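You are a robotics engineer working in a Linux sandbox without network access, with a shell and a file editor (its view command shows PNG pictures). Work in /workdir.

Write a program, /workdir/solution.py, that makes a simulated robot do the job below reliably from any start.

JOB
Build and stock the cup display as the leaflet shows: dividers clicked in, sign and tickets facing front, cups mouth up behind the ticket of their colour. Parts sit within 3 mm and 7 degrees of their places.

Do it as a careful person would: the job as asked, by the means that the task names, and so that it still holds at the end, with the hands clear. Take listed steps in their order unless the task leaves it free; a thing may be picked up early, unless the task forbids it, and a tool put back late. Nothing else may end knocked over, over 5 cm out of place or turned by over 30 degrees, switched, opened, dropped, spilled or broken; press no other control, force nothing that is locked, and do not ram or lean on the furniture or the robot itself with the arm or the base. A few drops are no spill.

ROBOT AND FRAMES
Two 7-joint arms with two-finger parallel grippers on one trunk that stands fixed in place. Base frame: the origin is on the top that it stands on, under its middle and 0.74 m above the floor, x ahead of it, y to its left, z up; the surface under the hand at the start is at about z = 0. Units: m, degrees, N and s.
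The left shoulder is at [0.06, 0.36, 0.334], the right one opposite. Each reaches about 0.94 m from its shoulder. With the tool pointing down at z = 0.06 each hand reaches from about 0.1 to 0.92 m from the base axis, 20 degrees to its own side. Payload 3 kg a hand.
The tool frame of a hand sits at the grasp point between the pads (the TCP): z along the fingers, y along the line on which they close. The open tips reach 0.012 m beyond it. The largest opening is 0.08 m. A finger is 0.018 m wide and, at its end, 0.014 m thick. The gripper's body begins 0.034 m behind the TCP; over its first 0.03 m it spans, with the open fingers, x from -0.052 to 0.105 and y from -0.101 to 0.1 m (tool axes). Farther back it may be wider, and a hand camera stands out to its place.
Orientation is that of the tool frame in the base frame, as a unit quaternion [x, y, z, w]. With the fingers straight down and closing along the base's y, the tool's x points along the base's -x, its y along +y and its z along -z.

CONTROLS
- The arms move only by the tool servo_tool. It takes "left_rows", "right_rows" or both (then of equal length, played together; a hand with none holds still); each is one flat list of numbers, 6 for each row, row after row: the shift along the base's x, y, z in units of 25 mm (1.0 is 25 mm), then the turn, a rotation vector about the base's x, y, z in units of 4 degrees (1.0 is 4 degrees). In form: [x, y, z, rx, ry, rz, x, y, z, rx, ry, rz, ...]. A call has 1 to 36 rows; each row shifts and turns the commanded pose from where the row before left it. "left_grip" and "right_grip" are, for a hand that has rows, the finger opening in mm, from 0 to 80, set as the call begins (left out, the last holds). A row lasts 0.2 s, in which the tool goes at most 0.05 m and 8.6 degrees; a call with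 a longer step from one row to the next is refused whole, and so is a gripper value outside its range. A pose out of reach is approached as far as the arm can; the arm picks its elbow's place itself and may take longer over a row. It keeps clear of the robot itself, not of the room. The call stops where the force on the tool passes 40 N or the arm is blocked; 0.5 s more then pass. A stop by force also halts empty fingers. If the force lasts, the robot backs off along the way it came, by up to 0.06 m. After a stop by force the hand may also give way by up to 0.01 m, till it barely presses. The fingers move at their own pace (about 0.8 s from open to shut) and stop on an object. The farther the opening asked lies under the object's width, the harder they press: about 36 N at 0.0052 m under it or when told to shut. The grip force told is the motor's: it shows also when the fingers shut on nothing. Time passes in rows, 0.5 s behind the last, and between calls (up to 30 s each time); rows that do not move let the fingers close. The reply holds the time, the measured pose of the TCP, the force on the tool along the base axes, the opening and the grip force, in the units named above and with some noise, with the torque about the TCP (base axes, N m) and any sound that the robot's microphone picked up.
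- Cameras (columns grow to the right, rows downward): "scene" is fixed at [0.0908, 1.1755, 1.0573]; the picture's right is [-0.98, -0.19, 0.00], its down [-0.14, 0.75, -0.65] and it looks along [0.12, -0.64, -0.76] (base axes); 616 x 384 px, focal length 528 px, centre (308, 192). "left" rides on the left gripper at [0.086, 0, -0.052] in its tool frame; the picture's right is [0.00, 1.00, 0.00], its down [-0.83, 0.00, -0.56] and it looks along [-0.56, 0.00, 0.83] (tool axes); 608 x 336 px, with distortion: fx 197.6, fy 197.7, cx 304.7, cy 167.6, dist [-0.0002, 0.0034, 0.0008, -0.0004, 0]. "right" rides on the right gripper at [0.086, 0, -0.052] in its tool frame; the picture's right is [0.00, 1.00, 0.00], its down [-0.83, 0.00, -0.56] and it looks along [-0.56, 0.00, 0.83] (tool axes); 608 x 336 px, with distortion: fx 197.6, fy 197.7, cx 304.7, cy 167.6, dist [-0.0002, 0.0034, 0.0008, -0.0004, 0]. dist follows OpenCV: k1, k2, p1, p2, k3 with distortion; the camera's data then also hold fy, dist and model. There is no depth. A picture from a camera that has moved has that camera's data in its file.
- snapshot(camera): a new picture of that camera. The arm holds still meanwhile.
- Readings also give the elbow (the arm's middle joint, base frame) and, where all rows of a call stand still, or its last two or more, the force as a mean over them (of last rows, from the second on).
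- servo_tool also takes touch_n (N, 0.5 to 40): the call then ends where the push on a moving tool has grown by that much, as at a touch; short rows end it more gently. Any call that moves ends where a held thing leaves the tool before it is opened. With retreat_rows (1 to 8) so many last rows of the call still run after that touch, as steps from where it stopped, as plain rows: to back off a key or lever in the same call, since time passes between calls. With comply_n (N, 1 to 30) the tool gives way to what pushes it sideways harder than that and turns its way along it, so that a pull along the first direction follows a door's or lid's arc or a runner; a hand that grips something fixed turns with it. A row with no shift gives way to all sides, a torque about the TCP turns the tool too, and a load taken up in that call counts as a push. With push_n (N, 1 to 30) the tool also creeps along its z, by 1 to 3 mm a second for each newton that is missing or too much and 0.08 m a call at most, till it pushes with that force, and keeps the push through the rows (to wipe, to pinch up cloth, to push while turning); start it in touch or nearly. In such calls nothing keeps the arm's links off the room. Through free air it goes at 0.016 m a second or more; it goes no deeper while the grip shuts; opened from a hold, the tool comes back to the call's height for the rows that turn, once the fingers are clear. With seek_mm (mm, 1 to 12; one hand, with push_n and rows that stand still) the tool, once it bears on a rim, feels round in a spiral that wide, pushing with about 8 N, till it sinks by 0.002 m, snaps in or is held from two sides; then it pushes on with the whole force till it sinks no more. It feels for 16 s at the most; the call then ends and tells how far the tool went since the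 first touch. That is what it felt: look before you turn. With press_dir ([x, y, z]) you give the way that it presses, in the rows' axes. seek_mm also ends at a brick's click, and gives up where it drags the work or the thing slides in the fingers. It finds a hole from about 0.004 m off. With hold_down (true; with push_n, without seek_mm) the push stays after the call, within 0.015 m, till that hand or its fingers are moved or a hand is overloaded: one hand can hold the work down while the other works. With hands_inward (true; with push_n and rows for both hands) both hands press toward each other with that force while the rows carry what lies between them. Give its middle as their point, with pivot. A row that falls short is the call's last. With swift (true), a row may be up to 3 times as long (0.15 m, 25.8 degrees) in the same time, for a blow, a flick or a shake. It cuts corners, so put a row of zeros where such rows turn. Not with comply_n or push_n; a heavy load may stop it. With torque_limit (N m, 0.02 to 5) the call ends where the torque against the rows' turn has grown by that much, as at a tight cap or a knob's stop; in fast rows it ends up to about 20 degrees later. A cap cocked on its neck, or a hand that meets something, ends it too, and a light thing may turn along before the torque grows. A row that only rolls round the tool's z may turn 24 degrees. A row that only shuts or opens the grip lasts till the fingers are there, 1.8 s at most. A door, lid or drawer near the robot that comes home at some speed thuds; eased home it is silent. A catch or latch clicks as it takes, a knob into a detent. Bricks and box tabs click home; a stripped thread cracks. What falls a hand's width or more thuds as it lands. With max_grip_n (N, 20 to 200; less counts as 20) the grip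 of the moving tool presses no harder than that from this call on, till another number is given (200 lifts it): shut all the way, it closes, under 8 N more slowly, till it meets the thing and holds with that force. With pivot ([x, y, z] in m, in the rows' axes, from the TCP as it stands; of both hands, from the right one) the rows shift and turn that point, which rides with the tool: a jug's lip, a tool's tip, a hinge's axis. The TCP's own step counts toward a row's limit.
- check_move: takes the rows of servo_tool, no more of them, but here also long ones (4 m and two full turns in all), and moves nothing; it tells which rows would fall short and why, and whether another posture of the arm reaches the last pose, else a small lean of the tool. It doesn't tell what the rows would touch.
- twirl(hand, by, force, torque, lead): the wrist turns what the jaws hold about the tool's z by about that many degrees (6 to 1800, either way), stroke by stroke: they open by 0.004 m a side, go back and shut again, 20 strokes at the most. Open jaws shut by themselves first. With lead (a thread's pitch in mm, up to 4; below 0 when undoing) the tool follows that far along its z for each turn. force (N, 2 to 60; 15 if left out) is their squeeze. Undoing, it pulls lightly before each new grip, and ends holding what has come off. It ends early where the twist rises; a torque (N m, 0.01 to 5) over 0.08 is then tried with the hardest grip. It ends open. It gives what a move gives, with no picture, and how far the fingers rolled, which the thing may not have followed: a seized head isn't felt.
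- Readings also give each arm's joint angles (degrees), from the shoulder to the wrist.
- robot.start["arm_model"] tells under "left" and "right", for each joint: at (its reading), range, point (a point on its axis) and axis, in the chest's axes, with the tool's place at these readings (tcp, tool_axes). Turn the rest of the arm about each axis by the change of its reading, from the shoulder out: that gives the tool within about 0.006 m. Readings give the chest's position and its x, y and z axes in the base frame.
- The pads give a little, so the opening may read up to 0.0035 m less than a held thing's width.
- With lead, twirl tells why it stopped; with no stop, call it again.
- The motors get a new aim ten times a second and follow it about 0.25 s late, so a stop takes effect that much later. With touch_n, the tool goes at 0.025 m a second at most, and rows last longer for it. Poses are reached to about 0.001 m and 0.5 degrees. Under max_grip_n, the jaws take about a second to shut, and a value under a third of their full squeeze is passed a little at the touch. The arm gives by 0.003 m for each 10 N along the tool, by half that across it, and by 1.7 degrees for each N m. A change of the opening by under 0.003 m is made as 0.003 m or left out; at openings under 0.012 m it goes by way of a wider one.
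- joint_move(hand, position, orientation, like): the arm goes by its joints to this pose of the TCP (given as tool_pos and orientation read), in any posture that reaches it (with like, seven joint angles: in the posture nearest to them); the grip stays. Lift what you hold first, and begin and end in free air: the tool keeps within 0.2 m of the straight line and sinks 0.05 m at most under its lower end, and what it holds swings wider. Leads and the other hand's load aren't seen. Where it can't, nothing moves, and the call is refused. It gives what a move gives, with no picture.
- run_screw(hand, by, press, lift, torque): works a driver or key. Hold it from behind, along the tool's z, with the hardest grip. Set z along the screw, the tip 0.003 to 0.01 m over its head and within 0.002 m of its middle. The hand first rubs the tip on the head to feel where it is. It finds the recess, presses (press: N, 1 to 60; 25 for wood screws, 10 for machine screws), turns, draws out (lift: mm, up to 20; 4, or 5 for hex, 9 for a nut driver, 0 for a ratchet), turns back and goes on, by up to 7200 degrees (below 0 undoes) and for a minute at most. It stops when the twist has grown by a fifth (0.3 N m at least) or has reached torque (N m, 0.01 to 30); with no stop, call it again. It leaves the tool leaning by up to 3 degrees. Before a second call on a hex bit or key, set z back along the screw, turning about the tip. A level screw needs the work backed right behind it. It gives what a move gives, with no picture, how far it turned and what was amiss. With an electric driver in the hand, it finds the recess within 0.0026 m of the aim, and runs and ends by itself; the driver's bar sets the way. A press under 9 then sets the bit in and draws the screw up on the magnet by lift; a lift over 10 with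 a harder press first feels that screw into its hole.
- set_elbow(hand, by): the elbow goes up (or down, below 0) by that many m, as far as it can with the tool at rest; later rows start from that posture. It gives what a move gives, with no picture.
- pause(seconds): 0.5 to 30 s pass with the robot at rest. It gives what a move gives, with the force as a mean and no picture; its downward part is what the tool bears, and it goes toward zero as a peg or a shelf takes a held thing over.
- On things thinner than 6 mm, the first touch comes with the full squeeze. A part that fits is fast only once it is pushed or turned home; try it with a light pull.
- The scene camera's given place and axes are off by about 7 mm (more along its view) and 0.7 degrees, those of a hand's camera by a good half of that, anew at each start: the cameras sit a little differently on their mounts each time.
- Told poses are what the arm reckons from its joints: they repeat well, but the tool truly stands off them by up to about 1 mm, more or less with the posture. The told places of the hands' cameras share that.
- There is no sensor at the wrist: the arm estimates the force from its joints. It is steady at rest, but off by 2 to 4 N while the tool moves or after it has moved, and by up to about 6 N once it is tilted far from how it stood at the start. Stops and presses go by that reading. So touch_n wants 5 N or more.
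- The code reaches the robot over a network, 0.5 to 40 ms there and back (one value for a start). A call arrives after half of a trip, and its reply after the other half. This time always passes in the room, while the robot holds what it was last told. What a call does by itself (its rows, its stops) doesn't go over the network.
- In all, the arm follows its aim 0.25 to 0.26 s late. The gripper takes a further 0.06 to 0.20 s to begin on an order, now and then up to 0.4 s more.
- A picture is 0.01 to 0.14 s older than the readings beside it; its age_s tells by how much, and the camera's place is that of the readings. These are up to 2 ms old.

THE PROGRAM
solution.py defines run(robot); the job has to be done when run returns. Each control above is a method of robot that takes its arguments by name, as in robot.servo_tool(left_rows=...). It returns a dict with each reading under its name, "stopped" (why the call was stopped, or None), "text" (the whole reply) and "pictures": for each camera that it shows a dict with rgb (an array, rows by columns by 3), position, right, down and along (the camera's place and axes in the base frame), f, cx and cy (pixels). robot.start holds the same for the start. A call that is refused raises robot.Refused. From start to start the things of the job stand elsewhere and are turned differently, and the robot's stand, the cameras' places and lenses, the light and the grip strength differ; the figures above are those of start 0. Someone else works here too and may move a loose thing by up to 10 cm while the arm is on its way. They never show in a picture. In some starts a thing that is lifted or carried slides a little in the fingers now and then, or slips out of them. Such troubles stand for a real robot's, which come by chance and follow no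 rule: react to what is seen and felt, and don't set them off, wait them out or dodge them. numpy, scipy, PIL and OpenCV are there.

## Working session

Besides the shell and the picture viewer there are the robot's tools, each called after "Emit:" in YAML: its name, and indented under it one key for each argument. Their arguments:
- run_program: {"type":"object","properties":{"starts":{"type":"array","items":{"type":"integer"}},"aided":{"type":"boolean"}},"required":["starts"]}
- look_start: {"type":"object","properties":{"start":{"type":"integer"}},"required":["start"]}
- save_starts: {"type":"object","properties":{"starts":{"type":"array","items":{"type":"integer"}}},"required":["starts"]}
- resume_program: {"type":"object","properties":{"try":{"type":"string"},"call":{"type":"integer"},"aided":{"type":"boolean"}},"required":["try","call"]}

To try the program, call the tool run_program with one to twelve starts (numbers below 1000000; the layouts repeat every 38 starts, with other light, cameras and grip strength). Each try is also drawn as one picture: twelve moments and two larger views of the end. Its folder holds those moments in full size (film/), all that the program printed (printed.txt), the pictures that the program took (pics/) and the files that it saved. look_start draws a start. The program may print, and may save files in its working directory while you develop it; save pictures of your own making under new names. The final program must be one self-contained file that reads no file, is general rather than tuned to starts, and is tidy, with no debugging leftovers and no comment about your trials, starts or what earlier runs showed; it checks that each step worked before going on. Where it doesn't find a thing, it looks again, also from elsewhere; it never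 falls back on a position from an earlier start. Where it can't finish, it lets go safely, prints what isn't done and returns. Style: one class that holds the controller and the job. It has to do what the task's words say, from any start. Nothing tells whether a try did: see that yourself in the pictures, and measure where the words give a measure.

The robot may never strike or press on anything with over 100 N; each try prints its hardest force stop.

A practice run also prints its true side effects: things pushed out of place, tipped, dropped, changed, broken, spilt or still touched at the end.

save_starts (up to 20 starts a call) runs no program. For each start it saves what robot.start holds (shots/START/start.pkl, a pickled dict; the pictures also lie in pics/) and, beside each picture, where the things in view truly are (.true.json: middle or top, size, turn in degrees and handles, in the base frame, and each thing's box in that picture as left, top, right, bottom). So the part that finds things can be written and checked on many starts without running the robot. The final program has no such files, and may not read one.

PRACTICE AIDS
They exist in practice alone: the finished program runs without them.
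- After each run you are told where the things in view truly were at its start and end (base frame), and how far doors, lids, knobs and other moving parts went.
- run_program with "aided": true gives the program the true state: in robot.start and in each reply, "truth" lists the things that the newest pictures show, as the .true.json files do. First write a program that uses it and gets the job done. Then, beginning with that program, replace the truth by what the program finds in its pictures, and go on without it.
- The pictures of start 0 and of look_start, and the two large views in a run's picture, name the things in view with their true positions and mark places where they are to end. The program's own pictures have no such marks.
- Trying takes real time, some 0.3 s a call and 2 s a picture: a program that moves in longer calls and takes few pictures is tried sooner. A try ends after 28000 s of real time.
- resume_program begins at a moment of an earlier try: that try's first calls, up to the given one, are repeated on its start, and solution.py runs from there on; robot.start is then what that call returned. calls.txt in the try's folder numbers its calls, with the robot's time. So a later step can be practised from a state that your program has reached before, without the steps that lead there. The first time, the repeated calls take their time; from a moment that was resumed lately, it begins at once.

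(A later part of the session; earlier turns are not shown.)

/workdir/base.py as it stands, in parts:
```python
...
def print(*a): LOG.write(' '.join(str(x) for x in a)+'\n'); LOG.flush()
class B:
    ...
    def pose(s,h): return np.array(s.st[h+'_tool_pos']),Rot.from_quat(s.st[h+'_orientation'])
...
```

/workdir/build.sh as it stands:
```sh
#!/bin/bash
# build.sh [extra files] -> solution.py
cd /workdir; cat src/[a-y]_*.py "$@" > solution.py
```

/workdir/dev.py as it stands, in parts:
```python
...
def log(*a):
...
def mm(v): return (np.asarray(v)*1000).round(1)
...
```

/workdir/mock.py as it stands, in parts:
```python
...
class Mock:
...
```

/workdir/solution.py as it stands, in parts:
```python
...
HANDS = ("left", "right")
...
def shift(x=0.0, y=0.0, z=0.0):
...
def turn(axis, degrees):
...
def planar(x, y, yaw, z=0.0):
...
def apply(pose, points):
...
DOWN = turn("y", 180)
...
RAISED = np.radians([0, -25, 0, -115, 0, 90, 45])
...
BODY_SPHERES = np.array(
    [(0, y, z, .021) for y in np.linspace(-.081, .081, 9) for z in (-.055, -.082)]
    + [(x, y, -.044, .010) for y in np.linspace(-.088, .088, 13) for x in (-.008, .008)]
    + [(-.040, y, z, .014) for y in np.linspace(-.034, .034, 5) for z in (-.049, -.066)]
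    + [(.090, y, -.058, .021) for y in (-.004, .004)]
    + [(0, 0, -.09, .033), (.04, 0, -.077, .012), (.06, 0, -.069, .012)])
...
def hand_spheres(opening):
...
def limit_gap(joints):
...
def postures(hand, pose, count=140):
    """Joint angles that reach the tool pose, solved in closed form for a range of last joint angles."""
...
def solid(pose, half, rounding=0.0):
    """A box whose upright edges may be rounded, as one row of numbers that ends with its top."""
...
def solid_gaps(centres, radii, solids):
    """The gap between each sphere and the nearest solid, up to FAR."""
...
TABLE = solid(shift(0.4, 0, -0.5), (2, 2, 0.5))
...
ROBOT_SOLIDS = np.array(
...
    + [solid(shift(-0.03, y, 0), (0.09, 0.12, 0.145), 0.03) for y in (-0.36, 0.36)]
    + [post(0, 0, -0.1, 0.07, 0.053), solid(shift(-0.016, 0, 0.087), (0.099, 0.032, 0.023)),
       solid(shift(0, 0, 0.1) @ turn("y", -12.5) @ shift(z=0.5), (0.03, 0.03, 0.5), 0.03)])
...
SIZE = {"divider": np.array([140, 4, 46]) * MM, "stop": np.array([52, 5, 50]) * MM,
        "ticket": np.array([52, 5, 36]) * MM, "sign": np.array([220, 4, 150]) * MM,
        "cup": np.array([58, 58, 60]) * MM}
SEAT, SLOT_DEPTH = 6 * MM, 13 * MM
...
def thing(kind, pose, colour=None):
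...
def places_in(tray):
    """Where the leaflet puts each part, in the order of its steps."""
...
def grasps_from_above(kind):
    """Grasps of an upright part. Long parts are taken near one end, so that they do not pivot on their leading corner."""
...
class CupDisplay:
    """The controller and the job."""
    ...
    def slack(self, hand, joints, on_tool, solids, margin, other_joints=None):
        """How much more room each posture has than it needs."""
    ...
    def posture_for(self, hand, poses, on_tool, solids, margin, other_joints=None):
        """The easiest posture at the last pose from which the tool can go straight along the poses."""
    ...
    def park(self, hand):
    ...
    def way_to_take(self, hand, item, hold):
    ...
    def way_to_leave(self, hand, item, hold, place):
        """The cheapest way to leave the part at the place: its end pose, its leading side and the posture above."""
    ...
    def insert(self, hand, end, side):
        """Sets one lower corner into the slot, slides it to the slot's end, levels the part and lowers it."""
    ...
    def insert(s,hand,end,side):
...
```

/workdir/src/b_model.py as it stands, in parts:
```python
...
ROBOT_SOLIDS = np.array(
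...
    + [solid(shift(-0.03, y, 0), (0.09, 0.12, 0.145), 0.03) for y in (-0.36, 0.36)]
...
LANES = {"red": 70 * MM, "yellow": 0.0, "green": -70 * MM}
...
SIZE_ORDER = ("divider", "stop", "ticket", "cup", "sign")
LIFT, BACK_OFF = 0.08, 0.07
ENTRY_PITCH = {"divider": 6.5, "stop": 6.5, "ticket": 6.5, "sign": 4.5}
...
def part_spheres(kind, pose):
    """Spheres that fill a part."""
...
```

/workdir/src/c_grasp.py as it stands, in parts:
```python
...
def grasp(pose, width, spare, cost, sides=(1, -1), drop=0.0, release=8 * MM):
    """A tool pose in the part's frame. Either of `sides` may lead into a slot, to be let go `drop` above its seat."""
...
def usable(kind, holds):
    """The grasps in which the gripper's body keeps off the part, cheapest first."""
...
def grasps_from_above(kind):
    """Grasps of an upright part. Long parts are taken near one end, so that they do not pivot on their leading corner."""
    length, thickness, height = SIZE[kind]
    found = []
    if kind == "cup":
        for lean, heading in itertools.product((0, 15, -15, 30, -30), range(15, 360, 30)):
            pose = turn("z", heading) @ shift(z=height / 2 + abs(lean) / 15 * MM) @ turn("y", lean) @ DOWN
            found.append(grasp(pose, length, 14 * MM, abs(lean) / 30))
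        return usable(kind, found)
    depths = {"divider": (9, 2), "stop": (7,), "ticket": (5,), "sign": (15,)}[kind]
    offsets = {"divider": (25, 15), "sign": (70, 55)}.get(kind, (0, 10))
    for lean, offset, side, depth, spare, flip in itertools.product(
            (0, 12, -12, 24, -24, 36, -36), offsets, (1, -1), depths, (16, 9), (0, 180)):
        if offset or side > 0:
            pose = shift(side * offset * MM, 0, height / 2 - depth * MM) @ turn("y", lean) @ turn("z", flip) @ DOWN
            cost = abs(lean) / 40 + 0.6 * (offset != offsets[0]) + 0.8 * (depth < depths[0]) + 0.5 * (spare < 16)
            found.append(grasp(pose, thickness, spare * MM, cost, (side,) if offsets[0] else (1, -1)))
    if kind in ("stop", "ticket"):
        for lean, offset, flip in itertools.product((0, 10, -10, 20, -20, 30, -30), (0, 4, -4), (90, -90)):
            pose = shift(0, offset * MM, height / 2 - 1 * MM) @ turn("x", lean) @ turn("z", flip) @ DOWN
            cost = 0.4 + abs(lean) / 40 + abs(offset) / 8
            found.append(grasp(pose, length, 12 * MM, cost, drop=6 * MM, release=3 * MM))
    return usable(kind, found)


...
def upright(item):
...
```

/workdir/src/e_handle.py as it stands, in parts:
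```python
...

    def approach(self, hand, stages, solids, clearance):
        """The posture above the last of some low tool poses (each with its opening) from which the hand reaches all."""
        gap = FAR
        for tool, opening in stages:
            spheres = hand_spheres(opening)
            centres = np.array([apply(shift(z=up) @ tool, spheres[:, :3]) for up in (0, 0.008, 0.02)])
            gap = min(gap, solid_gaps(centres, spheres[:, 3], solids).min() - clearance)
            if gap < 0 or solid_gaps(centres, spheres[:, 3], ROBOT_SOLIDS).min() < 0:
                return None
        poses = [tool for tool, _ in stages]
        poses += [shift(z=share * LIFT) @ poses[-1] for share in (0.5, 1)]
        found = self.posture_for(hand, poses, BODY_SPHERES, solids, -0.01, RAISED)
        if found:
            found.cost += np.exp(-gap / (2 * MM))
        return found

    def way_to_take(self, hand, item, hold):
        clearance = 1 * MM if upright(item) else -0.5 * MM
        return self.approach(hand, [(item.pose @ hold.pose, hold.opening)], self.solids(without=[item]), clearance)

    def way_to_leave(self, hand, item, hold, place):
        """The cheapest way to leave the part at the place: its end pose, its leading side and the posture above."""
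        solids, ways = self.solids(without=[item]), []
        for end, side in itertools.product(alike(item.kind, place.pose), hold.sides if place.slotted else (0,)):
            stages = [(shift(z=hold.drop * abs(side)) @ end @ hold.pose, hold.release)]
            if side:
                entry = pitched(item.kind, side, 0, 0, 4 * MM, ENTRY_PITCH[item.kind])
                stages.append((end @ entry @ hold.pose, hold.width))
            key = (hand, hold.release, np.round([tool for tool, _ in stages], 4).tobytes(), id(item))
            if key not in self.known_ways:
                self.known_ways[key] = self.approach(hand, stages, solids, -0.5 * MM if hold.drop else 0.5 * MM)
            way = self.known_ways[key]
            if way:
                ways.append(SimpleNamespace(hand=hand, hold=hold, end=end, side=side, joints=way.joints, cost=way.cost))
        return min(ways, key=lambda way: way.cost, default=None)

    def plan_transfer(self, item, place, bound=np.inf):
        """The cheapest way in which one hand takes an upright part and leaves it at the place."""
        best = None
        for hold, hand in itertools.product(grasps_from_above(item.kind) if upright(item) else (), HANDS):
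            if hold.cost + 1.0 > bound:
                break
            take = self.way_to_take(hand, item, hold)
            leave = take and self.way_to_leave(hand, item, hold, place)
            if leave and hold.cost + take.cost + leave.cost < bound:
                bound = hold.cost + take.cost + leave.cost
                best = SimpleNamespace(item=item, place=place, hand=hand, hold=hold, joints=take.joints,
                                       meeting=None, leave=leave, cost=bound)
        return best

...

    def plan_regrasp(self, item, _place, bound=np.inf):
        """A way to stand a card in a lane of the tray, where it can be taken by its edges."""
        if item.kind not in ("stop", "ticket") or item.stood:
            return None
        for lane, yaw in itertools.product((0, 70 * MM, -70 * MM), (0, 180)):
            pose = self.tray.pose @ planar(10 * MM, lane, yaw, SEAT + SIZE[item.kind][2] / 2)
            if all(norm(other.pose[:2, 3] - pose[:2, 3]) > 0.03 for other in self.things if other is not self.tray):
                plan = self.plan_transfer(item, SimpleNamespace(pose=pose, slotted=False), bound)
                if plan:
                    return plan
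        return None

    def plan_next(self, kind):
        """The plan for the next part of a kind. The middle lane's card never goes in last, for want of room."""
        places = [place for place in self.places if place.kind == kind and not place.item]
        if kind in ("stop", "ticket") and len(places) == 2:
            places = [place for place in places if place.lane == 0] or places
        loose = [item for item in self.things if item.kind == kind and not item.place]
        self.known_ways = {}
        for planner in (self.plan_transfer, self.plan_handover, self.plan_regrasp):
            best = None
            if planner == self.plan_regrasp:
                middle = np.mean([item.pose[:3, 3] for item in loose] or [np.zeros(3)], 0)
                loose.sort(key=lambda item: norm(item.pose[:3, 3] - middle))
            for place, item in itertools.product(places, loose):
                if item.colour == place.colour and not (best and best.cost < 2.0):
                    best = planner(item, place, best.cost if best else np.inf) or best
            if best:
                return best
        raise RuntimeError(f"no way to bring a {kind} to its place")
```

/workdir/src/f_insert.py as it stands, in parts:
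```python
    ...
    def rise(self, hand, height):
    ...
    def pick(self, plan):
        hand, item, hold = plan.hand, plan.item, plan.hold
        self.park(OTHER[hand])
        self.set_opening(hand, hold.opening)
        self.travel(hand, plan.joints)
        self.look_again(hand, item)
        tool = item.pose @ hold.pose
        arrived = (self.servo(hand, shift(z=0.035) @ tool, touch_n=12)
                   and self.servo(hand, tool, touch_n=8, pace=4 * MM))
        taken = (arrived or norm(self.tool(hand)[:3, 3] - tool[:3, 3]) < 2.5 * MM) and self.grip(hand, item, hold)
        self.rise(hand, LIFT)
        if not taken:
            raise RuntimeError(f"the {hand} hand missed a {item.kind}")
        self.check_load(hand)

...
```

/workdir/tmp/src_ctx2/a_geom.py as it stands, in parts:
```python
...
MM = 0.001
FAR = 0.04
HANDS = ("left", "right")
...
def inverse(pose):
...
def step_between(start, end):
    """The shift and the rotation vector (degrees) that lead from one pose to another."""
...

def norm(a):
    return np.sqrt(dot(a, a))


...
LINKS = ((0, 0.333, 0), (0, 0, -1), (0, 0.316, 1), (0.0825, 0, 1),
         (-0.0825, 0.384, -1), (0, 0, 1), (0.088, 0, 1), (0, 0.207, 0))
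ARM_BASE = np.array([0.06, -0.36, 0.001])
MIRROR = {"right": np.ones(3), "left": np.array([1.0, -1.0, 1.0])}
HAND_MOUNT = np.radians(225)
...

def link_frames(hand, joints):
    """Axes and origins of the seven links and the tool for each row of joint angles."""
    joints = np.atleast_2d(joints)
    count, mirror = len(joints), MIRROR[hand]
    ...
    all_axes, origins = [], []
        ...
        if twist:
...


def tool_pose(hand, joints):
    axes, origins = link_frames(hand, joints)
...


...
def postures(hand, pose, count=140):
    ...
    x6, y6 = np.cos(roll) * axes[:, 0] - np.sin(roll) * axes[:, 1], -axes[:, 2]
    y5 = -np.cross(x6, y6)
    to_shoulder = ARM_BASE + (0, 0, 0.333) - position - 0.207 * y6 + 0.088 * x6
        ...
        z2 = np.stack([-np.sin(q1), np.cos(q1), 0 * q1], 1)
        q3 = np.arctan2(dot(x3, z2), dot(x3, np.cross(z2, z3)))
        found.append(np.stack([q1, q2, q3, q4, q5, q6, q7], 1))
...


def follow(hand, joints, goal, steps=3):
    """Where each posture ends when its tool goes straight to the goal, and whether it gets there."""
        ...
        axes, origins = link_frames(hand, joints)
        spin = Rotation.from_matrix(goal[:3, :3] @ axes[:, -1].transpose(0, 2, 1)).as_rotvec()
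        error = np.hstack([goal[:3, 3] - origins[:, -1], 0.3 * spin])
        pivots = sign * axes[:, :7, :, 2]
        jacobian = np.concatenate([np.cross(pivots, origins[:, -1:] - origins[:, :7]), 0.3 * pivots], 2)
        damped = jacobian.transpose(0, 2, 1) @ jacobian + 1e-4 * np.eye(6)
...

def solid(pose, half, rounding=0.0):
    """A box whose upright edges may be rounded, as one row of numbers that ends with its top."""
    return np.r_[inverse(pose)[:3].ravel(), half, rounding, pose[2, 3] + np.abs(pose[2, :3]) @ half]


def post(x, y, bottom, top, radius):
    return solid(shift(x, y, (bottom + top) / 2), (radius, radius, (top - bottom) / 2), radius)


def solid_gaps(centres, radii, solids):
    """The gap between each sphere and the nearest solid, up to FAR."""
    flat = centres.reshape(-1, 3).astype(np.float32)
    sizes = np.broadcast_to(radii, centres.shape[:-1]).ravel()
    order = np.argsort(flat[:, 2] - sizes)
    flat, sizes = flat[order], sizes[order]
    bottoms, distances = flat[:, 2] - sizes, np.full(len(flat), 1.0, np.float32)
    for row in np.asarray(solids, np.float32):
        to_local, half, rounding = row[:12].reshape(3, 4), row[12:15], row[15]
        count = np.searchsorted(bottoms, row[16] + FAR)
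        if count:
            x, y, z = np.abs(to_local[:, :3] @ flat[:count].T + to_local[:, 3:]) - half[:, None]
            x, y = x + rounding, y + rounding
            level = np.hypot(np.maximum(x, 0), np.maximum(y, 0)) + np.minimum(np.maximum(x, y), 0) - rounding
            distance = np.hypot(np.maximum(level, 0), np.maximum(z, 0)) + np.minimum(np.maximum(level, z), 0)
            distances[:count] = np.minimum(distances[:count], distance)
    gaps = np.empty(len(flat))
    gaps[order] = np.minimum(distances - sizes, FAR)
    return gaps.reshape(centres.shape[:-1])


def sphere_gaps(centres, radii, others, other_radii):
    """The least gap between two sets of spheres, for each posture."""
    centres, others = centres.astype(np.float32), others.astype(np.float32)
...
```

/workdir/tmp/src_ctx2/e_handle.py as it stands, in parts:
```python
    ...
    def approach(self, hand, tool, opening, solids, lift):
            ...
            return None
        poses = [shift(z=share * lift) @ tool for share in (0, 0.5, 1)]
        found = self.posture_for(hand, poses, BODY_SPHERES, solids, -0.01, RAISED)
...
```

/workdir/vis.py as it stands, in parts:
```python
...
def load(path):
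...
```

```bash
cd /workdir && cat > tmp/dbg.py <<'E'
import sys; sys.path.insert(0,'/workdir')
from solution import *
import solution as S, mock
m=mock.Mock(S,1); s=CupDisplay(m); s.park('left'); s.park('right')
for x,z in ((.226,.061),(.204,.047)):
  for y in (.33,.36,.40,.43,.50):
    for h in HANDS:
        o=[]
        for lean in (10,20,30,40):
            T=shift(x,y,z)@turn('y',lean)@turn('z',180)@DOWN
            sp=hand_spheres(.055); g=solid_gaps(apply(T,sp[:,:3]),sp[:,3],ROBOT_SOLIDS).min(); gt=solid_gaps(apply(T,sp[:,:3]),sp[:,3],[solid(shift(.302,y,0),(.07,.2,.052))]).min()
            q=postures(h,T); q=q[(limit_gap(q)>.05)]
            if not len(q): o.append(f'{lean}: g{g*1e3:.0f} none'); continue
            sl=s.slack(h,q,BODY_SPHERES,[TABLE],-.01,RAISED); ok=sl>0
            f=s.posture_for(h,[T,shift(z=.04)@T,shift(z=.08)@T],BODY_SPHERES,[TABLE],-.01,RAISED)
            o.append(f'{lean}: g{g*1e3:.0f}/{gt*1e3:.0f} n{ok.sum()} q4 {np.degrees(q[:,3].min()):.0f} s{sl.max()*1e3:.0f} c{f.cost if f else -1:.1f}')
        print(x,y,h[0],' | '.join(o))
E
cd tmp; OMP_NUM_THREADS=1 python3 dbg.py
```

```text
0.226 0.33 l 10: g18/-2 n79 q4 -168 s18 c-1.0 | 20: g28/-0 n28 q4 -154 s25 c-1.0 | 30: g39/-7 n0 q4 -171 s-42 c-1.0 | 40: g40/-25 n57 q4 -169 s25 c1.4
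0.226 0.33 r 10: g18/-2 n22 q4 -83 s18 c0.8 | 20: g28/-0 n31 q4 -79 s25 c0.5 | 30: g39/-7 n36 q4 -74 s25 c0.5 | 40: g40/-25 n37 q4 -68 s25 c0.5
0.226 0.36 l 10: g18/-2 n82 q4 -168 s18 c-1.0 | 20: g28/-0 n28 q4 -154 s25 c-1.0 | 30: g39/-7 n0 q4 -171 s-41 c-1.0 | 40: g40/-25 n51 q4 -169 s25 c1.5
0.226 0.36 r 10: g18/-2 n16 q4 -73 s18 c1.0 | 20: g28/-0 n25 q4 -68 s25 c0.6 | 30: g39/-7 n31 q4 -62 s25 c0.5 | 40: g40/-25 n28 q4 -53 s25 c0.6
0.226 0.4 l 10: g18/-2 n78 q4 -167 s18 c-1.0 | 20: g28/-0 n28 q4 -154 s25 c-1.0 | 30: g39/-7 n0 q4 -171 s-38 c-1.0 | 40: g40/-25 n46 q4 -169 s25 c1.4
0.226 0.4 r 10: g18/-2 n8 q4 -52 s18 c1.4 | 20: g28/-0 n16 q4 -43 s25 c0.8 | 30: g39 none | 40: g40 none
0.226 0.43 l 10: g23/-2 n75 q4 -166 s23 c-1.0 | 20: g33/-0 n21 q4 -152 s25 c-1.0 | 30: g40/-7 n2 q4 -171 s18 c2.6 | 40: g40/-25 n62 q4 -168 s25 c1.3
0.226 0.43 r 10: g23 none | 20: g33 none | 30: g40 none | 40: g40 none
0.226 0.5 l 10: g40/-2 n57 q4 -159 s25 c-1.0 | 20: g40/-0 n10 q4 -171 s25 c2.5 | 30: g40/-7 n34 q4 -171 s25 c1.9 | 40: g40/-25 n58 q4 -164 s25 c0.9
0.226 0.5 r 10: g40 none | 20: g40 none | 30: g40 none | 40: g40 none
0.204 0.33 l 10: g-4/15 n0 q4 -171 s-4 c-1.0 | 20: g6/-2 n61 q4 -160 s6 c-1.0 | 30: g17 none | 40: g28/-39 n12 q4 -171 s23 c-1.0
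0.204 0.33 r 10: g-4/15 n0 q4 -85 s-4 c-1.0 | 20: g6/-2 n26 q4 -81 s6 c0.8 | 30: g17/-21 n34 q4 -77 s17 c0.5 | 40: g28/-39 n35 q4 -71 s23 c0.5
0.204 0.36 l 10: g-4/15 n0 q4 -171 s-4 c-1.0 | 20: g6/-2 n62 q4 -161 s6 c-1.0 | 30: g17 none | 40: g28/-39 n4 q4 -171 s23 c-1.0
0.204 0.36 r 10: g-4/15 n0 q4 -74 s-4 c-1.0 | 20: g6/-2 n22 q4 -70 s6 c1.1 | 30: g17/-21 n27 q4 -65 s17 c0.6 | 40: g28/-39 n28 q4 -57 s23 c0.6
0.204 0.4 l 10: g-4/15 n0 q4 -171 s-4 c-1.0 | 20: g6/-2 n57 q4 -160 s6 c-1.0 | 30: g17 none | 40: g28/-39 n8 q4 -171 s23 c-1.0
0.204 0.4 r 10: g-4/15 n0 q4 -55 s-4 c-1.0 | 20: g6/-2 n14 q4 -48 s6 c1.1 | 30: g17/-21 n10 q4 -32 s17 c-1.0 | 40: g28 none
0.204 0.43 l 10: g2/15 n68 q4 -171 s2 c-1.0 | 20: g11/-2 n51 q4 -158 s11 c-1.0 | 30: g22/-21 n2 q4 -171 s2 c-1.0 | 40: g32/-39 n33 q4 -171 s23 c2.1
0.204 0.43 r 10: g2 none | 20: g11 none | 30: g22 none | 40: g32 none
0.204 0.5 l 10: g38/15 n63 q4 -164 s25 c-1.0 | 20: g40/-2 n27 q4 -152 s25 c-1.0 | 30: g40/-21 n14 q4 -171 s25 c2.1 | 40: g40/-39 n55 q4 -167 s23 c1.2
0.204 0.5 r 10: g38 none | 20: g40 none | 30: g40 none | 40: g40 none
```

```bash
cd /workdir && cat > tmp/dbg.py <<'E'
import sys; sys.path.insert(0,'/workdir')
from solution import *
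import solution as S, mock
m=mock.Mock(S,1); s=CupDisplay(m); s.park('left'); s.park('right'); h='left'
for x,z in ((.226,.061),(.204,.047)):
  for y in (.40,.43,.50):
    for lean in (10,15,20,25,30,35):
        o=[]
        for up in (0,.02,.04,.06,.08):
            T=shift(x,y,z+up)@turn('y',lean)@turn('z',180)@DOWN
            q=postures(h,T,400); q=q[(limit_gap(q)>.05)]
            if len(q): q=q[s.slack(h,q,BODY_SPHERES,[TABLE],-.01,RAISED)>0]
            o.append(len(q))
            if up==0: q0=q
        f=[s.posture_for(h,[shift(z=-.08+k*L)@T for k in (0,.5,1)],BODY_SPHERES,[TABLE],-.01,RAISED) for L in (.05,.06)]
        print(x,y,lean,o,[round(g.cost,1) if g else None for g in f],np.degrees(q0[limit_gap(q0).argmax()]).round() if len(q0) else '')
E
cd tmp; OMP_NUM_THREADS=1 python3 dbg.py
```

```text
0.226 0.4 10 [228, 196, 128, 16, 0] [np.float64(2.1), np.float64(2.3)] [ -36.   16.   35. -160.  150.  199.   73.]
0.226 0.4 15 [183, 114, 6, 0, 0] [None, None] [  24.   22.  -41. -156. -155.  204.    4.]
0.226 0.4 20 [79, 0, 0, 0, 0] [None, None] [ -26.   23.   22. -152.  159.  208.   61.]
0.226 0.4 25 [0, 0, 0, 0, 0] [None, None] 
0.226 0.4 30 [0, 0, 0, 0, 0] [None, None] 
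0.226 0.4 35 [10, 10, 14, 22, 44] [np.float64(2.7), np.float64(2.7)] [-104.   16.   83. -171.  -34.  131. -119.]
0.226 0.43 10 [215, 200, 122, 12, 0] [np.float64(2.1), np.float64(2.1)] [  20.   19.  -48. -159. -150.  200.  -11.]
0.226 0.43 15 [162, 106, 0, 0, 0] [None, None] [ -32.   19.   22. -155.  155.  204.   59.]
0.226 0.43 20 [59, 0, 0, 0, 0] [None, None] [  18.   27.  -39. -151. -159.  208.    5.]
0.226 0.43 25 [4, 0, 0, 0, 0] [None, None] [ 102.   79.  -74. -171.   81.   94.  160.]
0.226 0.43 30 [8, 10, 12, 14, 16] [np.float64(2.6), np.float64(2.6)] [ 102.   91.  -72. -167.   80.   81.  158.]
0.226 0.43 35 [54, 44, 50, 60, 82] [np.float64(2.5), np.float64(2.5)] [  99.   90.  -72. -164.   75.   81.  158.]
0.226 0.5 10 [164, 137, 88, 0, 0] [np.float64(2.1), None] [   5.   22.  -47. -153. -153.  202.  -22.]
0.226 0.5 15 [94, 45, 0, 0, 0] [None, None] [ -36.   21.   10. -149.  156.  206.   42.]
0.226 0.5 20 [33, 16, 10, 8, 8] [np.float64(2.5), np.float64(2.5)] [  87.   86.  -73. -169.   87.   94.  144.]
0.226 0.5 25 [40, 42, 48, 50, 60] [np.float64(2.2), np.float64(2.2)] [  84.   84.  -73. -166.   81.   95.  146.]
0.226 0.5 30 [102, 96, 88, 94, 109] [np.float64(1.8), np.float64(1.9)] [  84.   88.  -72. -163.   77.   91.  147.]
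0.226 0.5 35 [170, 157, 171, 168, 169] [np.float64(1.2), np.float64(1.2)] [-130.   79.   79. -160.  -80.   74. -106.]
0.204 0.4 10 [0, 0, 0, 0, 0] [None, None] 
0.204 0.4 15 [214, 196, 132, 28, 0] [np.float64(2.6), np.float64(2.6)] [  20.   23.  -39. -160. -150.  199.   -4.]
0.204 0.4 20 [164, 114, 14, 0, 0] [None, None] [  20.   27.  -36. -156. -154.  204.    4.]
0.204 0.4 25 [62, 0, 0, 0, 0] [None, None] [ -22.   28.   17. -152.  159.  208.   61.]
0.204 0.4 30 [0, 0, 0, 0, 0] [None, None] 
0.204 0.4 35 [0, 0, 0, 0, 0] [None, None] 
0.204 0.43 10 [196, 215, 188, 22, 0] [np.float64(2.6), np.float64(2.8)] [   9.   19.  -39. -161. -151.  194.  -13.]
0.204 0.43 15 [201, 194, 126, 20, 0] [np.float64(2.2), np.float64(2.2)] [  16.   24.  -43. -158. -151.  200.  -10.]
0.204 0.43 20 [143, 100, 2, 0, 0] [None, None] [  16.   28.  -39. -154. -155.  204.   -2.]
0.204 0.43 25 [42, 0, 0, 0, 0] [None, None] [ -22.   27.   11. -151.  160.  209.   54.]
0.204 0.43 30 [4, 0, 0, 0, 0] [None, None] [ 101.   78.  -69. -170.   80.   94.  160.]
0.204 0.43 35 [6, 8, 12, 16, 18] [np.float64(3.0), np.float64(3.0)] [ 100.   85.  -68. -167.   78.   86.  159.]
0.204 0.5 10 [181, 181, 161, 100, 0] [np.float64(1.7), np.float64(1.7)] [  -0.   23.  -45. -156. -148.  197.  -31.]
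0.204 0.5 15 [145, 119, 79, 0, 0] [np.float64(2.0), np.float64(2.1)] [ -35.   22.    8. -152.  153.  202.   45.]
0.204 0.5 20 [78, 34, 0, 0, 0] [None, None] [ -29.   25.    3. -149.  157.  206.   42.]
0.204 0.5 25 [32, 16, 10, 4, 2] [np.float64(2.4), np.float64(2.4)] [  88.   90.  -67. -169.   88.   90.  144.]
0.204 0.5 30 [40, 42, 42, 36, 38] [np.float64(2.1), np.float64(2.1)] [  84.   86.  -68. -166.   81.   94.  146.]
0.204 0.5 35 [100, 98, 81, 83, 92] [np.float64(1.5), np.float64(1.5)] [  82.   85.  -67. -163.   76.   94.  148.]
```

```bash
cd /workdir && cat > ex12.py <<'E'
import re
def probe(s,h,poses):
    rows=[];last=s.aim[h]
    for p in poses:
        m,r=step_between(last,p); rows+=list(m/.025)+list(r/4); last=p
    return s.robot.check_move(**{h+'_rows':[float(x) for x in rows]})['text']
def run(robot):
    s=CupDisplay(robot); h='right'
    for yaw,lean,az,z in ((180,10,0,.047),(180,20,0,.047),(180,20,0,.02),(180,20,0,.09),(180,15,-12,.047),(180,0,-45,.047),(90,0,-45,.047),(90,0,-20,.047),(180,0,-80,.047),(90,0,-80,.047),(90,0,-80,.1),(90,0,-100,.047)):
        R=turn('y',lean)@turn('z',yaw)@DOWN
        at=lambda d: shift(.06+d*np.cos(np.radians(az)),.36+d*np.sin(np.radians(az)),z)@R
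        sp=hand_spheres(.05)
        def dist(d):
            c=apply(at(d),sp[:,:3]); g=np.hypot(c[:,0]-.06,c[:,1]-.36)-sp[:,3]; return g.min(),c[g.argmin(),2]
        ds=np.arange(.1,.3,.0005); g=np.array([dist(d)[0] for d in ds]); lo,hi=ds[np.searchsorted(g,.085)],ds[np.searchsorted(g,.117)]; far=hi+.01; why=''
        for k in range(5):
            d=(lo+hi)/2; t=probe(s,h,[shift(.08)@s.aim[h],shift(z=.05)@at(far),at(far),at(d)])
            m=re.findall(r'row (\d+): ([^;]*); short by ([\d.]+) m',t)
            if m: lo=d; why=m[0][:2]
            else: hi=d
        log(yaw,lean,az,z,'blocked',mm(dist(lo)),'free',mm(dist(hi)),why)
E
./build.sh dev.py ex12.py
```

```text
(no output)
```

Emit:
resume_program:
  try: "021_start1"
  call: 250

```text
start 1: the program ran to its end; ended at 405 s after 60 calls; force stops 0; side effects: cups ticket yellow is still touched; picture: runs/024_start1/film.png
truly, at the start (base frame, m): front stop middle [0.159, 0.107, 0.03], turned -58.0 degrees; red price ticket middle [0.155, 0.024, 0.023], turned -58.0 degrees; small red cup middle [0.35, 0.06, 0.03], turned -90.0 degrees; small red cup middle [0.554, 0.011, 0.03], turned -121.0 degrees; front stop middle [0.196, 0.05, 0.03], turned -58.0 degrees; yellow price ticket middle [0.191, -0.034, 0.023], turned -58.0 degrees; small yellow cup middle [0.317, -0.059, 0.03], turned -81.0 degrees; small yellow cup middle [0.448, 0.215, 0.03], turned -93.0 degrees; front stop middle [0.232, -0.008, 0.03], turned -58.0 degrees; green price ticket middle [0.119, 0.081, 0.023], turned -58.0 degrees; small green cup middle [0.35, 0.148, 0.03], turned -40.0 degrees; small green cup middle [0.512, 0.117, 0.03], turned -55.0 degrees; header sign middle [0.429, 0.627,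 0.08], turned -78.0 degrees; lane divider middle [0.221, 0.487, 0.023], turned -90.0 degrees; lane divider middle [0.288, 0.541, 0.023], turned -89.0 degrees; lane divider middle [0.266, 0.6, 0.004], turned 86.0 degrees
truly, at the end (base frame, m): front stop middle [0.226, 0.26, 0.031], turned -90.0 degrees; red price ticket middle [0.155, 0.024, 0.023], turned -58.0 degrees; small red cup middle [0.35, 0.06, 0.03], turned -90.0 degrees; small red cup middle [0.554, 0.011, 0.03], turned -121.0 degrees; front stop middle [0.227, 0.401, 0.031], turned 90.0 degrees; yellow price ticket middle [0.203, 0.328, 0.078], turned -90.0 degrees; small yellow cup middle [0.317, -0.059, 0.03], turned -81.0 degrees; small yellow cup middle [0.448, 0.215, 0.03], turned -93.0 degrees; front stop middle [0.227, 0.33, 0.031], turned -90.0 degrees; green price ticket middle [0.118, 0.081, 0.023], turned -58.0 degrees; small green cup middle [0.35, 0.148, 0.03], turned -40.0 degrees; small green cup middle [0.512, 0.117, 0.03], turned -55.0 degrees; header sign middle [0.429, 0.627, 0.08], turned -78.0 degrees; lane divider middle [0.303, 0.365, 0.029], turned -90.0 degrees; lane divider middle [0.303, 0.435, 0.029], turned -90.0 degrees; lane divider middle [0.303, 0.295, 0.029], turned 90.0 degrees
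```

```bash
cd /workdir; cat $(ls -d runs/* | tail -1)/log.txt | cut -c1-300 | head -100
```

```text
180 10 0 0.047 blocked [ 97.1 102.2] free [ 98.1 102.2] ('4', "the arm would meet the robot's body")
180 20 0 0.047 blocked [ 97.2 106.7] free [ 98.2 106.7] ('4', "the arm would meet the robot's body")
180 20 0 0.02 blocked [97.2 79.7] free [98.2 79.7] ('4', "the arm would meet the robot's body")
180 20 0 0.09 blocked [ 97.2 149.7] free [ 98.2 149.7] ('4', "the arm would meet the robot's body")
180 15 -12 0.047 blocked [ 97.  104.7] free [ 98.  104.7] ('4', "the arm would meet the robot's body")
180 0 -45 0.047 blocked [107.2  96. ] free [108.2  96. ] ('4', "the arm would meet the robot's body")
90 0 -45 0.047 blocked [98.3 96. ] free [99.3 96. ] ('4', "the arm would meet the robot's body")
90 0 -20 0.047 blocked [103.1 102. ] free [104.1 102. ] ('4', "the arm would meet the robot's body")
180 0 -80 0.047 blocked [103.3 102. ] free [104.3 102. ] ('4', "the arm would meet the robot's body")
90 0 -80 0.047 blocked [116.4  96. ] free [117.4  96. ] ('2', 'the arm would meet the other arm')
90 0 -80 0.1 blocked [116.4 149. ] free [117.4 149. ] ('2', 'the arm would meet the other arm')
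90 0 -100 0.047 blocked [116.4  96. ] free [117.4  96. ] ('2', "the arm would meet the robot's body")
```

```bash
cd /workdir && python3 - <<'E'
p='src/a_geom.py'; s=open(p).read()
a=s.index('def link_frames'); b=s.index('def tool_pose')
s=s[:a]+'''LINK_OFFSETS = np.array([turn("x", 90 * twist) @ shift(a, 0, d) for a, d, twist in LINKS])


def link_frames(hand, joints):
    """Axes and origins of the seven links and the tool for each row of joint angles."""
    angles = np.c_[np.atleast_2d(joints), np.full(np.size(joints) // 7, -HAND_MOUNT)].T[..., None]
    cos, sin, mirror = np.cos(angles), np.sin(angles), MIRROR[hand]
    poses = np.repeat(LINK_OFFSETS[:, None], angles.shape[1], 1)
    x, y = LINK_OFFSETS[:, None, :, 0], LINK_OFFSETS[:, None, :, 1]
    poses[..., 0], poses[..., 1] = cos * x + sin * y, cos * y - sin * x
    for link in range(1, 8):
        poses[link] = poses[link - 1] @ poses[link]
    poses = poses.swapaxes(0, 1)
    axes = poses[..., :3, :3] * mirror[:, None]
    axes[:, -1] *= mirror
    return axes, (poses[..., :3, 3] + ARM_BASE) * mirror


'''+s[b:]
s=s.replace('''def follow(hand, joints, goal, steps=3):''','''def follow(hand, joints, goal, steps=2):''')
s=s.replace('''        spin = Rotation.from_matrix(goal[:3, :3] @ axes[:, -1].transpose(0, 2, 1)).as_rotvec()
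''','''        spin = cross(axes[:, -1].swapaxes(1, 2), goal[:3, :3].T).sum(1) / 2
''')
s=s.replace('np.concatenate([np.cross(pivots,','np.concatenate([cross(pivots,').replace('-np.cross(x6, y6)','-cross(x6, y6)').replace('np.cross(z2, z3)','cross(z2, z3)')
s=s.replace('''def norm(a):''','''def cross(a, b):
    return a[..., (1, 2, 0)] * b[..., (2, 0, 1)] - a[..., (2, 0, 1)] * b[..., (1, 2, 0)]


def norm(a):''')
a=s.index('def solid(pose'); b=s.index('def post(')
s=s[:a]+'''def solid(pose, half, rounding=0.0):
    """A box whose upright edges may be rounded, as one row of numbers that ends with its bounds."""
    extent = np.abs(pose[:3, :3]) @ half
    return np.r_[inverse(pose)[:3].ravel(), half, rounding, pose[:3, 3] - extent, pose[:3, 3] + extent]


'''+s[b:]
a=s.index('def solid_gaps'); b=s.index('def sphere_gaps')
s=s[:a]+'''def solid_gaps(centres, radii, solids):
    """The gap between each sphere and the nearest solid, up to FAR."""
    solids, flat = np.asarray(solids), centres.reshape(-1, 3)
    sizes = np.broadcast_to(radii, centres.shape[:-1]).ravel()
    near = np.ones((len(flat), len(solids)), bool)
    for axis in range(3):
        along = flat[:, axis, None]
        near &= (along + (sizes + FAR)[:, None] > solids[:, 16 + axis])
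        near &= (along - (sizes + FAR)[:, None] < solids[:, 19 + axis])
    sphere, which = np.nonzero(near)
    rows = solids[which]
    to_local, rounding = rows[:, :12].reshape(-1, 3, 4), rows[:, 15]
    local = np.einsum("nij,nj->ni", to_local[..., :3], flat[sphere]) + to_local[..., 3]
    x, y, z = (np.abs(local) - rows[:, 12:15]).T
    x, y = x + rounding, y + rounding
    level = np.hypot(np.maximum(x, 0), np.maximum(y, 0)) + np.minimum(np.maximum(x, y), 0) - rounding
    distance = np.hypot(np.maximum(level, 0), np.maximum(z, 0)) + np.minimum(np.maximum(level, z), 0)
    gaps = np.full(len(flat), FAR)
    np.minimum.at(gaps, sphere, distance - sizes[sphere])
    return gaps.reshape(centres.shape[:-1])


'''+s[b:]
s=s.replace('FAR = 0.04','FAR = 0.03')
open(p,'w').write(s)

p='src/b_model.py'; s=open(p).read()
s=s.replace('[post(0.06, y, -0.1, 0.16, 0.103) for y in (-0.36, 0.36)]','[solid(shift(0.06, y, 0), (0.1005, 0.11, 0.16), 0.085) for y in (-0.36, 0.36)]')
s=s.replace('LIFT, BACK_OFF = 0.08, 0.07','LIFT = {"divider": 0.07, "stop": 0.06, "ticket": 0.06, "cup": 0.08, "sign": 0.08}\nBACK_OFF = 0.07')
open(p,'w').write(s)

p='src/c_grasp.py'; s=open(p).read()
s=s.replace('itertools.product((0, 10, -10, 20, -20, 30, -30), (0, 4, -4), (90, -90))','itertools.product((0, 10, -10, 15, -15, 20, -20, 30, -30), (0, 4, -4), (90, -90))')
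open(p,'w').write(s)

p='src/e_handle.py'; s=open(p).read()
s=s.replace('''    def approach(self, hand, stages, solids, clearance):
        """The posture above the last of some low tool poses (each with its opening) from which the hand reaches all."""
        gap = FAR
''','''    def approach(self, hand, item, stages, clearance):
        """The posture above the last of some low tool poses, each with its opening, from which the hand reaches all."""
        key = (hand, id(item), *((np.round(tool, 4) + 0.0).tobytes() for tool, _ in stages), stages[0][1])
        if key not in self.known:
            if id(item) not in self.known:
                self.known[id(item)] = np.array(self.solids(without=[item]))
            self.known[key] = self.search_approach(hand, stages, self.known[id(item)], LIFT[item.kind], clearance)
        return self.known[key]

    def search_approach(self, hand, stages, solids, lift, clearance):
        gap = FAR
''')
s=s.replace('share * LIFT)','share * lift)')
s=s.replace('''self.approach(hand, [(item.pose @ hold.pose, hold.opening)], self.solids(without=[item]), clearance)''','''self.approach(hand, item, [(item.pose @ hold.pose, hold.opening)], clearance)''')
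s=s.replace('''        solids, ways = self.solids(without=[item]), []
''','''        ways = []
''')
a=s.index('            key = (hand, hold.release'); b=s.index('            if way:')
s=s[:a]+'''            way = self.approach(hand, item, stages, -0.5 * MM if hold.drop else 0.5 * MM)
'''+s[b:]
s=s.replace('self.known_ways = {}','self.known = {}')
open(p,'w').write(s)
p='src/f_insert.py'; s=open(p).read()
s=s.replace('self.rise(hand, LIFT)','self.rise(hand, LIFT[item.kind])')
open(p,'w').write(s)
E
./build.sh dev.py && cd tmp && OMP_NUM_THREADS=1 python3 -m cProfile -s tottime ../plantest.py 1 | head -16 | cut -c1-150
```

```text
1 y0.33 d:1.9,2.4,H1.1 s:1.5,stand,e2.7,FAIL t:stand,e3.1,stand,e2.1,e3.2 c:1.9,2.0,1.5,1.8,1.3,1.2 s:1.6 t 15
         9488110 function calls (9470386 primitive calls) in 15.495 seconds

   Ordered by: internal time

   ncalls  tottime  percall  cumtime  percall filename:lineno(function)
    35422    2.924    0.000    4.157    0.000 solution.py:228(solid_gaps)
    45680    1.585    0.000    2.424    0.000 solution.py:135(link_frames)
   270483    1.128    0.000    1.128    0.000 {method 'reduce' of 'numpy.ufunc' objects}
     3130    0.894    0.000    1.810    0.001 solution.py:167(postures)
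    68962    0.701    0.000    0.701    0.000 solution.py:69(cross)
    28526    0.687    0.000    1.226    0.000 solution.py:250(sphere_gaps)
     6664    0.625    0.000    3.352    0.001 solution.py:201(follow)
    74970    0.605    0.000    0.839    0.000 _index_tricks_impl.py:344(__getitem__)
    35422    0.506    0.000    0.506    0.000 {method 'nonzero' of 'numpy.ndarray' objects}
    19016    0.334    0.000    1.617    0.000 solution.py:155(arm_spheres)
```

```bash
cd /workdir && cat > tmp/dbg.py <<'E'
import sys; sys.path.insert(0,'/workdir')
from solution import *
import solution as S, mock
m=mock.Mock(S,1); s=CupDisplay(m); s.park('left'); s.park('right')
y=float(sys.argv[1]); kind=sys.argv[2]
s.tray=thing('tray',planar(.302,y,0)); s.things=[s.tray]; s.places=places_in(s.tray.pose); s.known={}
for q in s.places:
    if q.kind=='divider' or (q.kind=='stop' and (kind=='ticket' or q.lane<.01)) or (q.kind==kind and q.lane<.01): s.things.append(thing(q.kind,q.pose))
it=thing(kind,s.tray.pose@planar(.01,0,0,SEAT+SIZE[kind][2]/2)); s.things.append(it)
place=[q for q in s.places if q.kind==kind][0]
for hold in grasps_from_above(kind):
    if hold.drop and abs(hold.pose[1,3])<.001:
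        o=[]
        for h in HANDS:
            t=s.way_to_take(h,it,hold); l=s.way_to_leave(h,it,hold,place); o.append(f"{h[0]} take {t and round(t.cost,1)} leave {l and (round(l.cost,1),l.side)}")
        if 'leave (' in ''.join(o): print(hold.pose[:3,2].round(2),hold.pose[:3,0].round(2),*o)
E
cd tmp; for a in ".33 stop" ".33 ticket" ".43 stop" ".43 ticket"; do echo $a; OMP_NUM_THREADS=1 python3 dbg.py $a | sed 's/np.float64//g'; done
```

```text
.33 stop
.33 ticket
[ 0.    0.26 -0.97] [-0.   -0.97 -0.26] l take None leave ((3.1), -1) r take None leave ((2.5), -1)
[ 0.    0.34 -0.94] [-0.   -0.94 -0.34] l take None leave None r take None leave ((1.8), -1)
.43 stop
[ 0.    0.34 -0.94] [-0.   -0.94 -0.34] l take 1.4 leave ((3.4), 1) r take 0.6 leave None
[ 0.    0.34 -0.94] [-0.    0.94  0.34] l take 2.0 leave ((3.4), 1) r take 0.9 leave None
[ 0.   -0.34 -0.94] [-0.   -0.94  0.34] l take 2.1 leave ((3.4), -1) r take None leave None
[ 0.   -0.34 -0.94] [-0.    0.94 -0.34] l take 2.2 leave ((3.4), -1) r take None leave None
[ 0.    0.5  -0.87] [-0.   -0.87 -0.5 ] l take None leave ((2.9), 1) r take None leave None
[ 0.    0.5  -0.87] [-0.    0.87  0.5 ] l take 1.8 leave ((2.5), 1) r take 0.9 leave None
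[ 0.   -0.5  -0.87] [-0.   -0.87  0.5 ] l take 1.3 leave ((2.5), -1) r take None leave None
[ 0.   -0.5  -0.87] [-0.    0.87 -0.5 ] l take None leave ((2.9), -1) r take None leave None
.43 ticket
[ 0.  0. -1.] [-0. -1. -0.] l take 1.5 leave ((2.5), 1) r take None leave None
[ 0. -0. -1.] [-0.  1. -0.] l take 1.5 leave ((2.5), 1) r take None leave None
[ 0.    0.17 -0.98] [-0.   -0.98 -0.17] l take 1.3 leave ((2.4), -1) r take None leave None
[ 0.    0.17 -0.98] [-0.    0.98  0.17] l take 1.7 leave ((2.6), -1) r take None leave None
[ 0.   -0.17 -0.98] [-0.   -0.98  0.17] l take 1.7 leave ((3.2), 1) r take None leave None
[ 0.   -0.17 -0.98] [-0.    0.98 -0.17] l take 1.7 leave ((3.2), 1) r take None leave None
[ 0.    0.26 -0.97] [-0.   -0.97 -0.26] l take None leave ((2.7), -1) r take None leave None
[ 0.    0.26 -0.97] [-0.    0.97  0.26] l take 1.8 leave ((2.9), -1) r take 0.9 leave None
[ 0.    0.5  -0.87] [-0.   -0.87 -0.5 ] l take None leave ((2.9), 1) r take None leave None
[ 0.    0.5  -0.87] [-0.    0.87  0.5 ] l take 1.6 leave ((2.9), 1) r take 0.9 leave None
```

```bash
cd /workdir && python3 - <<'E'
p='src/c_grasp.py'; s=open(p).read()
a=s.index('        for lean, offset, flip in itertools.product((0, 10, -10, 15'); b=s.index('    return usable(kind, found)\n\n\ndef grasps_when')
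s=s[:a]+'''        for lean, offset, above, flip in itertools.product(
                (0, 10, -10, 15, -15, 20, -20, 30, -30), (0, 4, -4), (-1, 2.5), (90, -90)):
            pose = shift(0, offset * MM, height / 2 + above * MM) @ turn("x", lean) @ turn("z", flip) @ DOWN
            cost = 0.4 + abs(lean) / 40 + abs(offset) / 8 + 0.5 * (above > 0)
            found.append(grasp(pose, length, 12 * MM, cost, drop=6 * MM, release=3 * MM))
'''+s[b:]
open(p,'w').write(s)
p='src/e_handle.py'; s=open(p).read()
a=s.index('    def plan_regrasp'); b=s.index('    def plan_next')
s=s[:a]+'''    def resting_spots(self, item):
        """Clear spots in and around the tray on which a part can stand for a while."""
        spots = [(x, y, SEAT) for y in LANES.values() for x in (-0.03, 0.03)]
        spots += [(x, y, 0) for x, y in ((0.15, -0.08), (0.15, 0), (0, -0.18), (0, 0.18), (0.08, 0.2), (0, 0.25))]
        others = self.solids(without=[item])[1:]
        for (x, y, z), yaw in itertools.product(spots, (0, 90, 180, 270)):
            pose = self.tray.pose @ planar(x, y, yaw, z + SIZE[item.kind][2] / 2)
            spheres = part_spheres(item.kind, shift(z=0.02) @ pose)
            if solid_gaps(spheres[:, :3], spheres[:, 3], others).min() > 10 * MM:
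                yield SimpleNamespace(pose=pose, slotted=False)

    def plan_regrasp(self, item, place, bound=np.inf):
        """A way to stand a part on a spot from which it can be taken anew and brought to its place."""
        best, pose = None, item.pose
        for spot in self.resting_spots(item) if upright(item) else ():
            item.pose = spot.pose
            second = self.plan_transfer(item, place, bound - 1.0)
            item.pose = pose
            first = second and self.plan_transfer(item, spot, bound - second.cost)
            if first:
                best, bound = first, first.cost + second.cost - 0.3
                best.cost += second.cost
        return best

'''+s[b:]
s=s.replace('''            take = self.way_to_take(hand, item, hold)
            leave = take and self.way_to_leave(hand, item, hold, place)
            if leave and hold.cost + take.cost + leave.cost < bound:''','''            leave = self.way_to_leave(hand, item, hold, place)
            take = leave and hold.cost + leave.cost < bound and self.way_to_take(hand, item, hold)
            if take and hold.cost + take.cost + leave.cost < bound:''')
s=s.replace('''                if item.colour == place.colour and not (best and best.cost < 2.0):''','''                if item.colour == place.colour and not (best and best.cost < good_enough):''')
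s=s.replace('''for planner in (self.plan_transfer, self.plan_handover, self.plan_regrasp):''','''for planner, good_enough in ((self.plan_transfer, 2), (self.plan_handover, 2), (self.plan_regrasp, 6)):''')
open(p,'w').write(s)
E
./build.sh dev.py && cd tmp && (OMP_NUM_THREADS=1 timeout 500 python3 ../plantest.py 1 0 2 > a.txt & OMP_NUM_THREADS=1 timeout 500 python3 ../plantest.py 8 10 5 > b.txt; wait; cat a.txt b.txt)
```

```text
1 y0.33 d:1.9,2.4,H1.1 s:1.5,stand,e2.7,stand,e3.5 t:stand,e1.8,e2.8,e3.5 c:1.9,2.0,1.5,1.8,1.3,1.2 s:1.6 t 23
0 y0.33 d:1.9,2.1,2.1 s:1.3,stand,e2.8,e3.5 t:stand,e1.7,e2.9,e4.1 c:1.9,1.8,1.5,1.8,1.3,1.2 s:1.7 t 21
2 y0.33 d:1.9,2.3,2.4 s:1.3,stand,e2.8,e3.8 t:stand,e1.7,e3.3,e3.2 c:1.9,1.9,1.5,1.9,1.3,1.2 s:1.7 t 33
8 y0.43 d:1.7,2.2,1.9 s:3.4,e5.8,e2.9 t:stand,e2.4,stand,e4.6,e4.4 c:1.7,1.9,1.5,1.3,2.2,2.4 s:1.3 t 31
10 y0.43 d:1.6,1.9,2.1 s:2.6,stand,e4.8,e2.9 t:stand,e2.5,e5.1,e4.4 c:1.7,1.9,1.5,1.4,2.4,2.6 s:FAIL t 33
5 y0.13 d:0.9,1.0,2.2 s:1.7,2.0,1.5 t:stand,e1.2,FAIL c:1.6,1.4,1.6,1.3,1.7,1.1 s:1.2 t 20
```

```bash
cd /workdir/tmp && OMP_NUM_THREADS=1 python3 ../plantest.py 5 -v | grep -i "ticket\|stop"; python3 - <<'E'
import json
for k in range(38):
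    T={}
    for c in ['scene','left','right']:
        for t in json.load(open(f'/workdir/shots/{k}/pics/000_{c}.true.json'))['things']: T[(t['name'],tuple(t['centre']))]=t
    g=sorted((t for t in T.values() if t['name']=='small green cup'),key=lambda t:t['centre'][0])[0]['centre']
    y=.33+round((g[1]-.148)/.05)*.05
    f=lambda n:[(t['centre'][0],round(t['centre'][1]-y,3),int(t['yaw'])) for t in T.values() if n in t['name']]
    print(k,round(y,2),'sign',f('header'),'red',f('red price'),[ (t['name'],t['centre'],t['yaw']) for t in T.values() if not any(w in t['name'] for w in ('small','divider','price','front stop','header'))][:2])
E
```

```text
stop  [194. -91.] r w5 lean12 at[0,0,18] op21 to [226. 200.] side-1 c1.7 1
stop  [ 190. -159.] l w5 lean12 at[0,0,18] op21 to [226. 130.] side-1 c2.0 2
stop  [ 186. -227.] l w5 lean12 at[0,0,18] op21 to [226.  60.] side1 c1.5 3
ticket red [ 142. -156.] l w5 lean0 at[0,0,13] op21 to [332. 130.] side0 c2.6 9
ticket red [332. 130.] r w52 lean0 at[0,0,17] op64 to [204. 200.] side-1 c1.2 9
0 0.33 sign [(0.447, 0.193, -86)] red [(0.172, -0.265, -62)] []
1 0.33 sign [(0.429, 0.297, -78)] red [(0.155, -0.306, -58)] []
2 0.33 sign [(0.434, 0.268, -97)] red [(0.124, -0.257, -96)] []
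3 0.13 sign [(0.454, 0.3, -74)] red [(0.136, -0.257, -127)] []
4 -0.02 sign [(0.429, 0.286, -96)] red [(0.196, -0.277, -86)] []
5 0.13 sign [(0.406, 0.305, -91)] red [(0.142, -0.286, -94)] []
6 -0.07 sign [(0.462, 0.287, -101)] red [(0.182, -0.261, -92)] []
7 0.03 sign [(0.466, 0.193, -98)] red [(0.187, -0.26, -102)] []
8 0.43 sign [(0.418, 0.298, -78)] red [(0.139, -0.264, -123)] []
9 0.13 sign [(0.435, 0.31, -105)] red [(0.169, -0.265, -59)] []
10 0.43 sign [(0.487, 0.189, -95)] red [(0.186, -0.263, -88)] []
11 0.18 sign [(0.482, 0.306, -83)] red [(0.088, -0.087, -95)] []
12 0.03 sign [(0.426, 0.29, -101)] red [(0.192, -0.265, -95)] []
13 0.03 sign [(0.455, 0.183, -90)] red [] [('cup display leaflet', [0.615, 0.124, 0.133], -93.0), ('lantern post', [0.441, -0.478, 0.079], 90.0)]
14 0.13 sign [(0.512, 0.249, -80)] red [(0.136, -0.247, -97)] []
15 0.43 sign [(0.481, 0.108, -71)] red [(0.122, -0.239, -123)] []
16 0.33 sign [(0.422, 0.309, -109)] red [(0.15, -0.306, -58)] []
17 0.13 sign [(0.431, 0.27, -71)] red [(0.101, -0.27, -76)] []
18 0.33 sign [(0.501, 0.136, -93)] red [(0.108, -0.264, -74)] []
19 0.13 sign [(0.442, 0.296, -81)] red [(0.174, -0.246, -118)] []
20 0.33 sign [(0.448, 0.225, -93)] red [(0.171, -0.284, -125)] []
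21 0.23 sign [(0.431, 0.309, -107)] red [(0.144, -0.276, -108)] []
22 0.33 sign [(0.438, 0.304, -80)] red [(0.139, -0.296, -75)] []
23 0.33 sign [(0.47, 0.178, -89)] red [(0.143, -0.271, -66)] []
24 0.33 sign [(0.443, 0.297, -75)] red [(0.122, -0.272, -84)] []
25 0.43 sign [(0.414, 0.311, -87)] red [(0.149, -0.267, -94)] []
26 0.33 sign [(0.461, 0.153, -90)] red [(0.127, -0.263, -73)] []
27 -0.07 sign [(0.396, 0.292, -90)] red [(0.203, -0.274, -102)] [('lantern post', [0.441, -0.578, 0.079], 90.0)]
28 -0.07 sign [(0.425, 0.278, -86)] red [(0.192, -0.302, -94)] []
29 -0.07 sign [(0.441, 0.268, -101)] red [(0.191, -0.274, -77)] []
30 0.33 sign [(0.454, 0.179, -90), (0.456, 0.179, -90)] red [(0.184, -0.287, -79)] []
31 0.33 sign [(0.404, 0.321, -87)] red [(0.132, -0.282, -71)] []
32 0.23 sign [(0.455, 0.261, -97)] red [(0.109, -0.23, -89)] []
33 0.03 sign [(0.406, 0.265, -91)] red [(0.175, -0.281, -76)] []
34 0.43 sign [(0.47, 0.138, -94)] red [(0.136, -0.289, -70)] []
35 0.03 sign [(0.51, 0.25, -106)] red [(0.214, -0.289, -84)] []
36 0.03 sign [(0.445, 0.302, -87)] red [(0.189, -0.277, -85)] []
37 0.03 sign [(0.447, 0.292, -112)] red [(0.197, -0.272, -93)] []/workdir/solution.py:943: RuntimeWarning: invalid value encountered in arccos
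  return f"w{h.width*1000:.0f} lean{np.degrees(np.arccos(-z[2])):.0f} at{mm(h.pose[:3,3]).astype(int).tolist()} op{h.opening*1000:.0f}".replace(', ',',')
```

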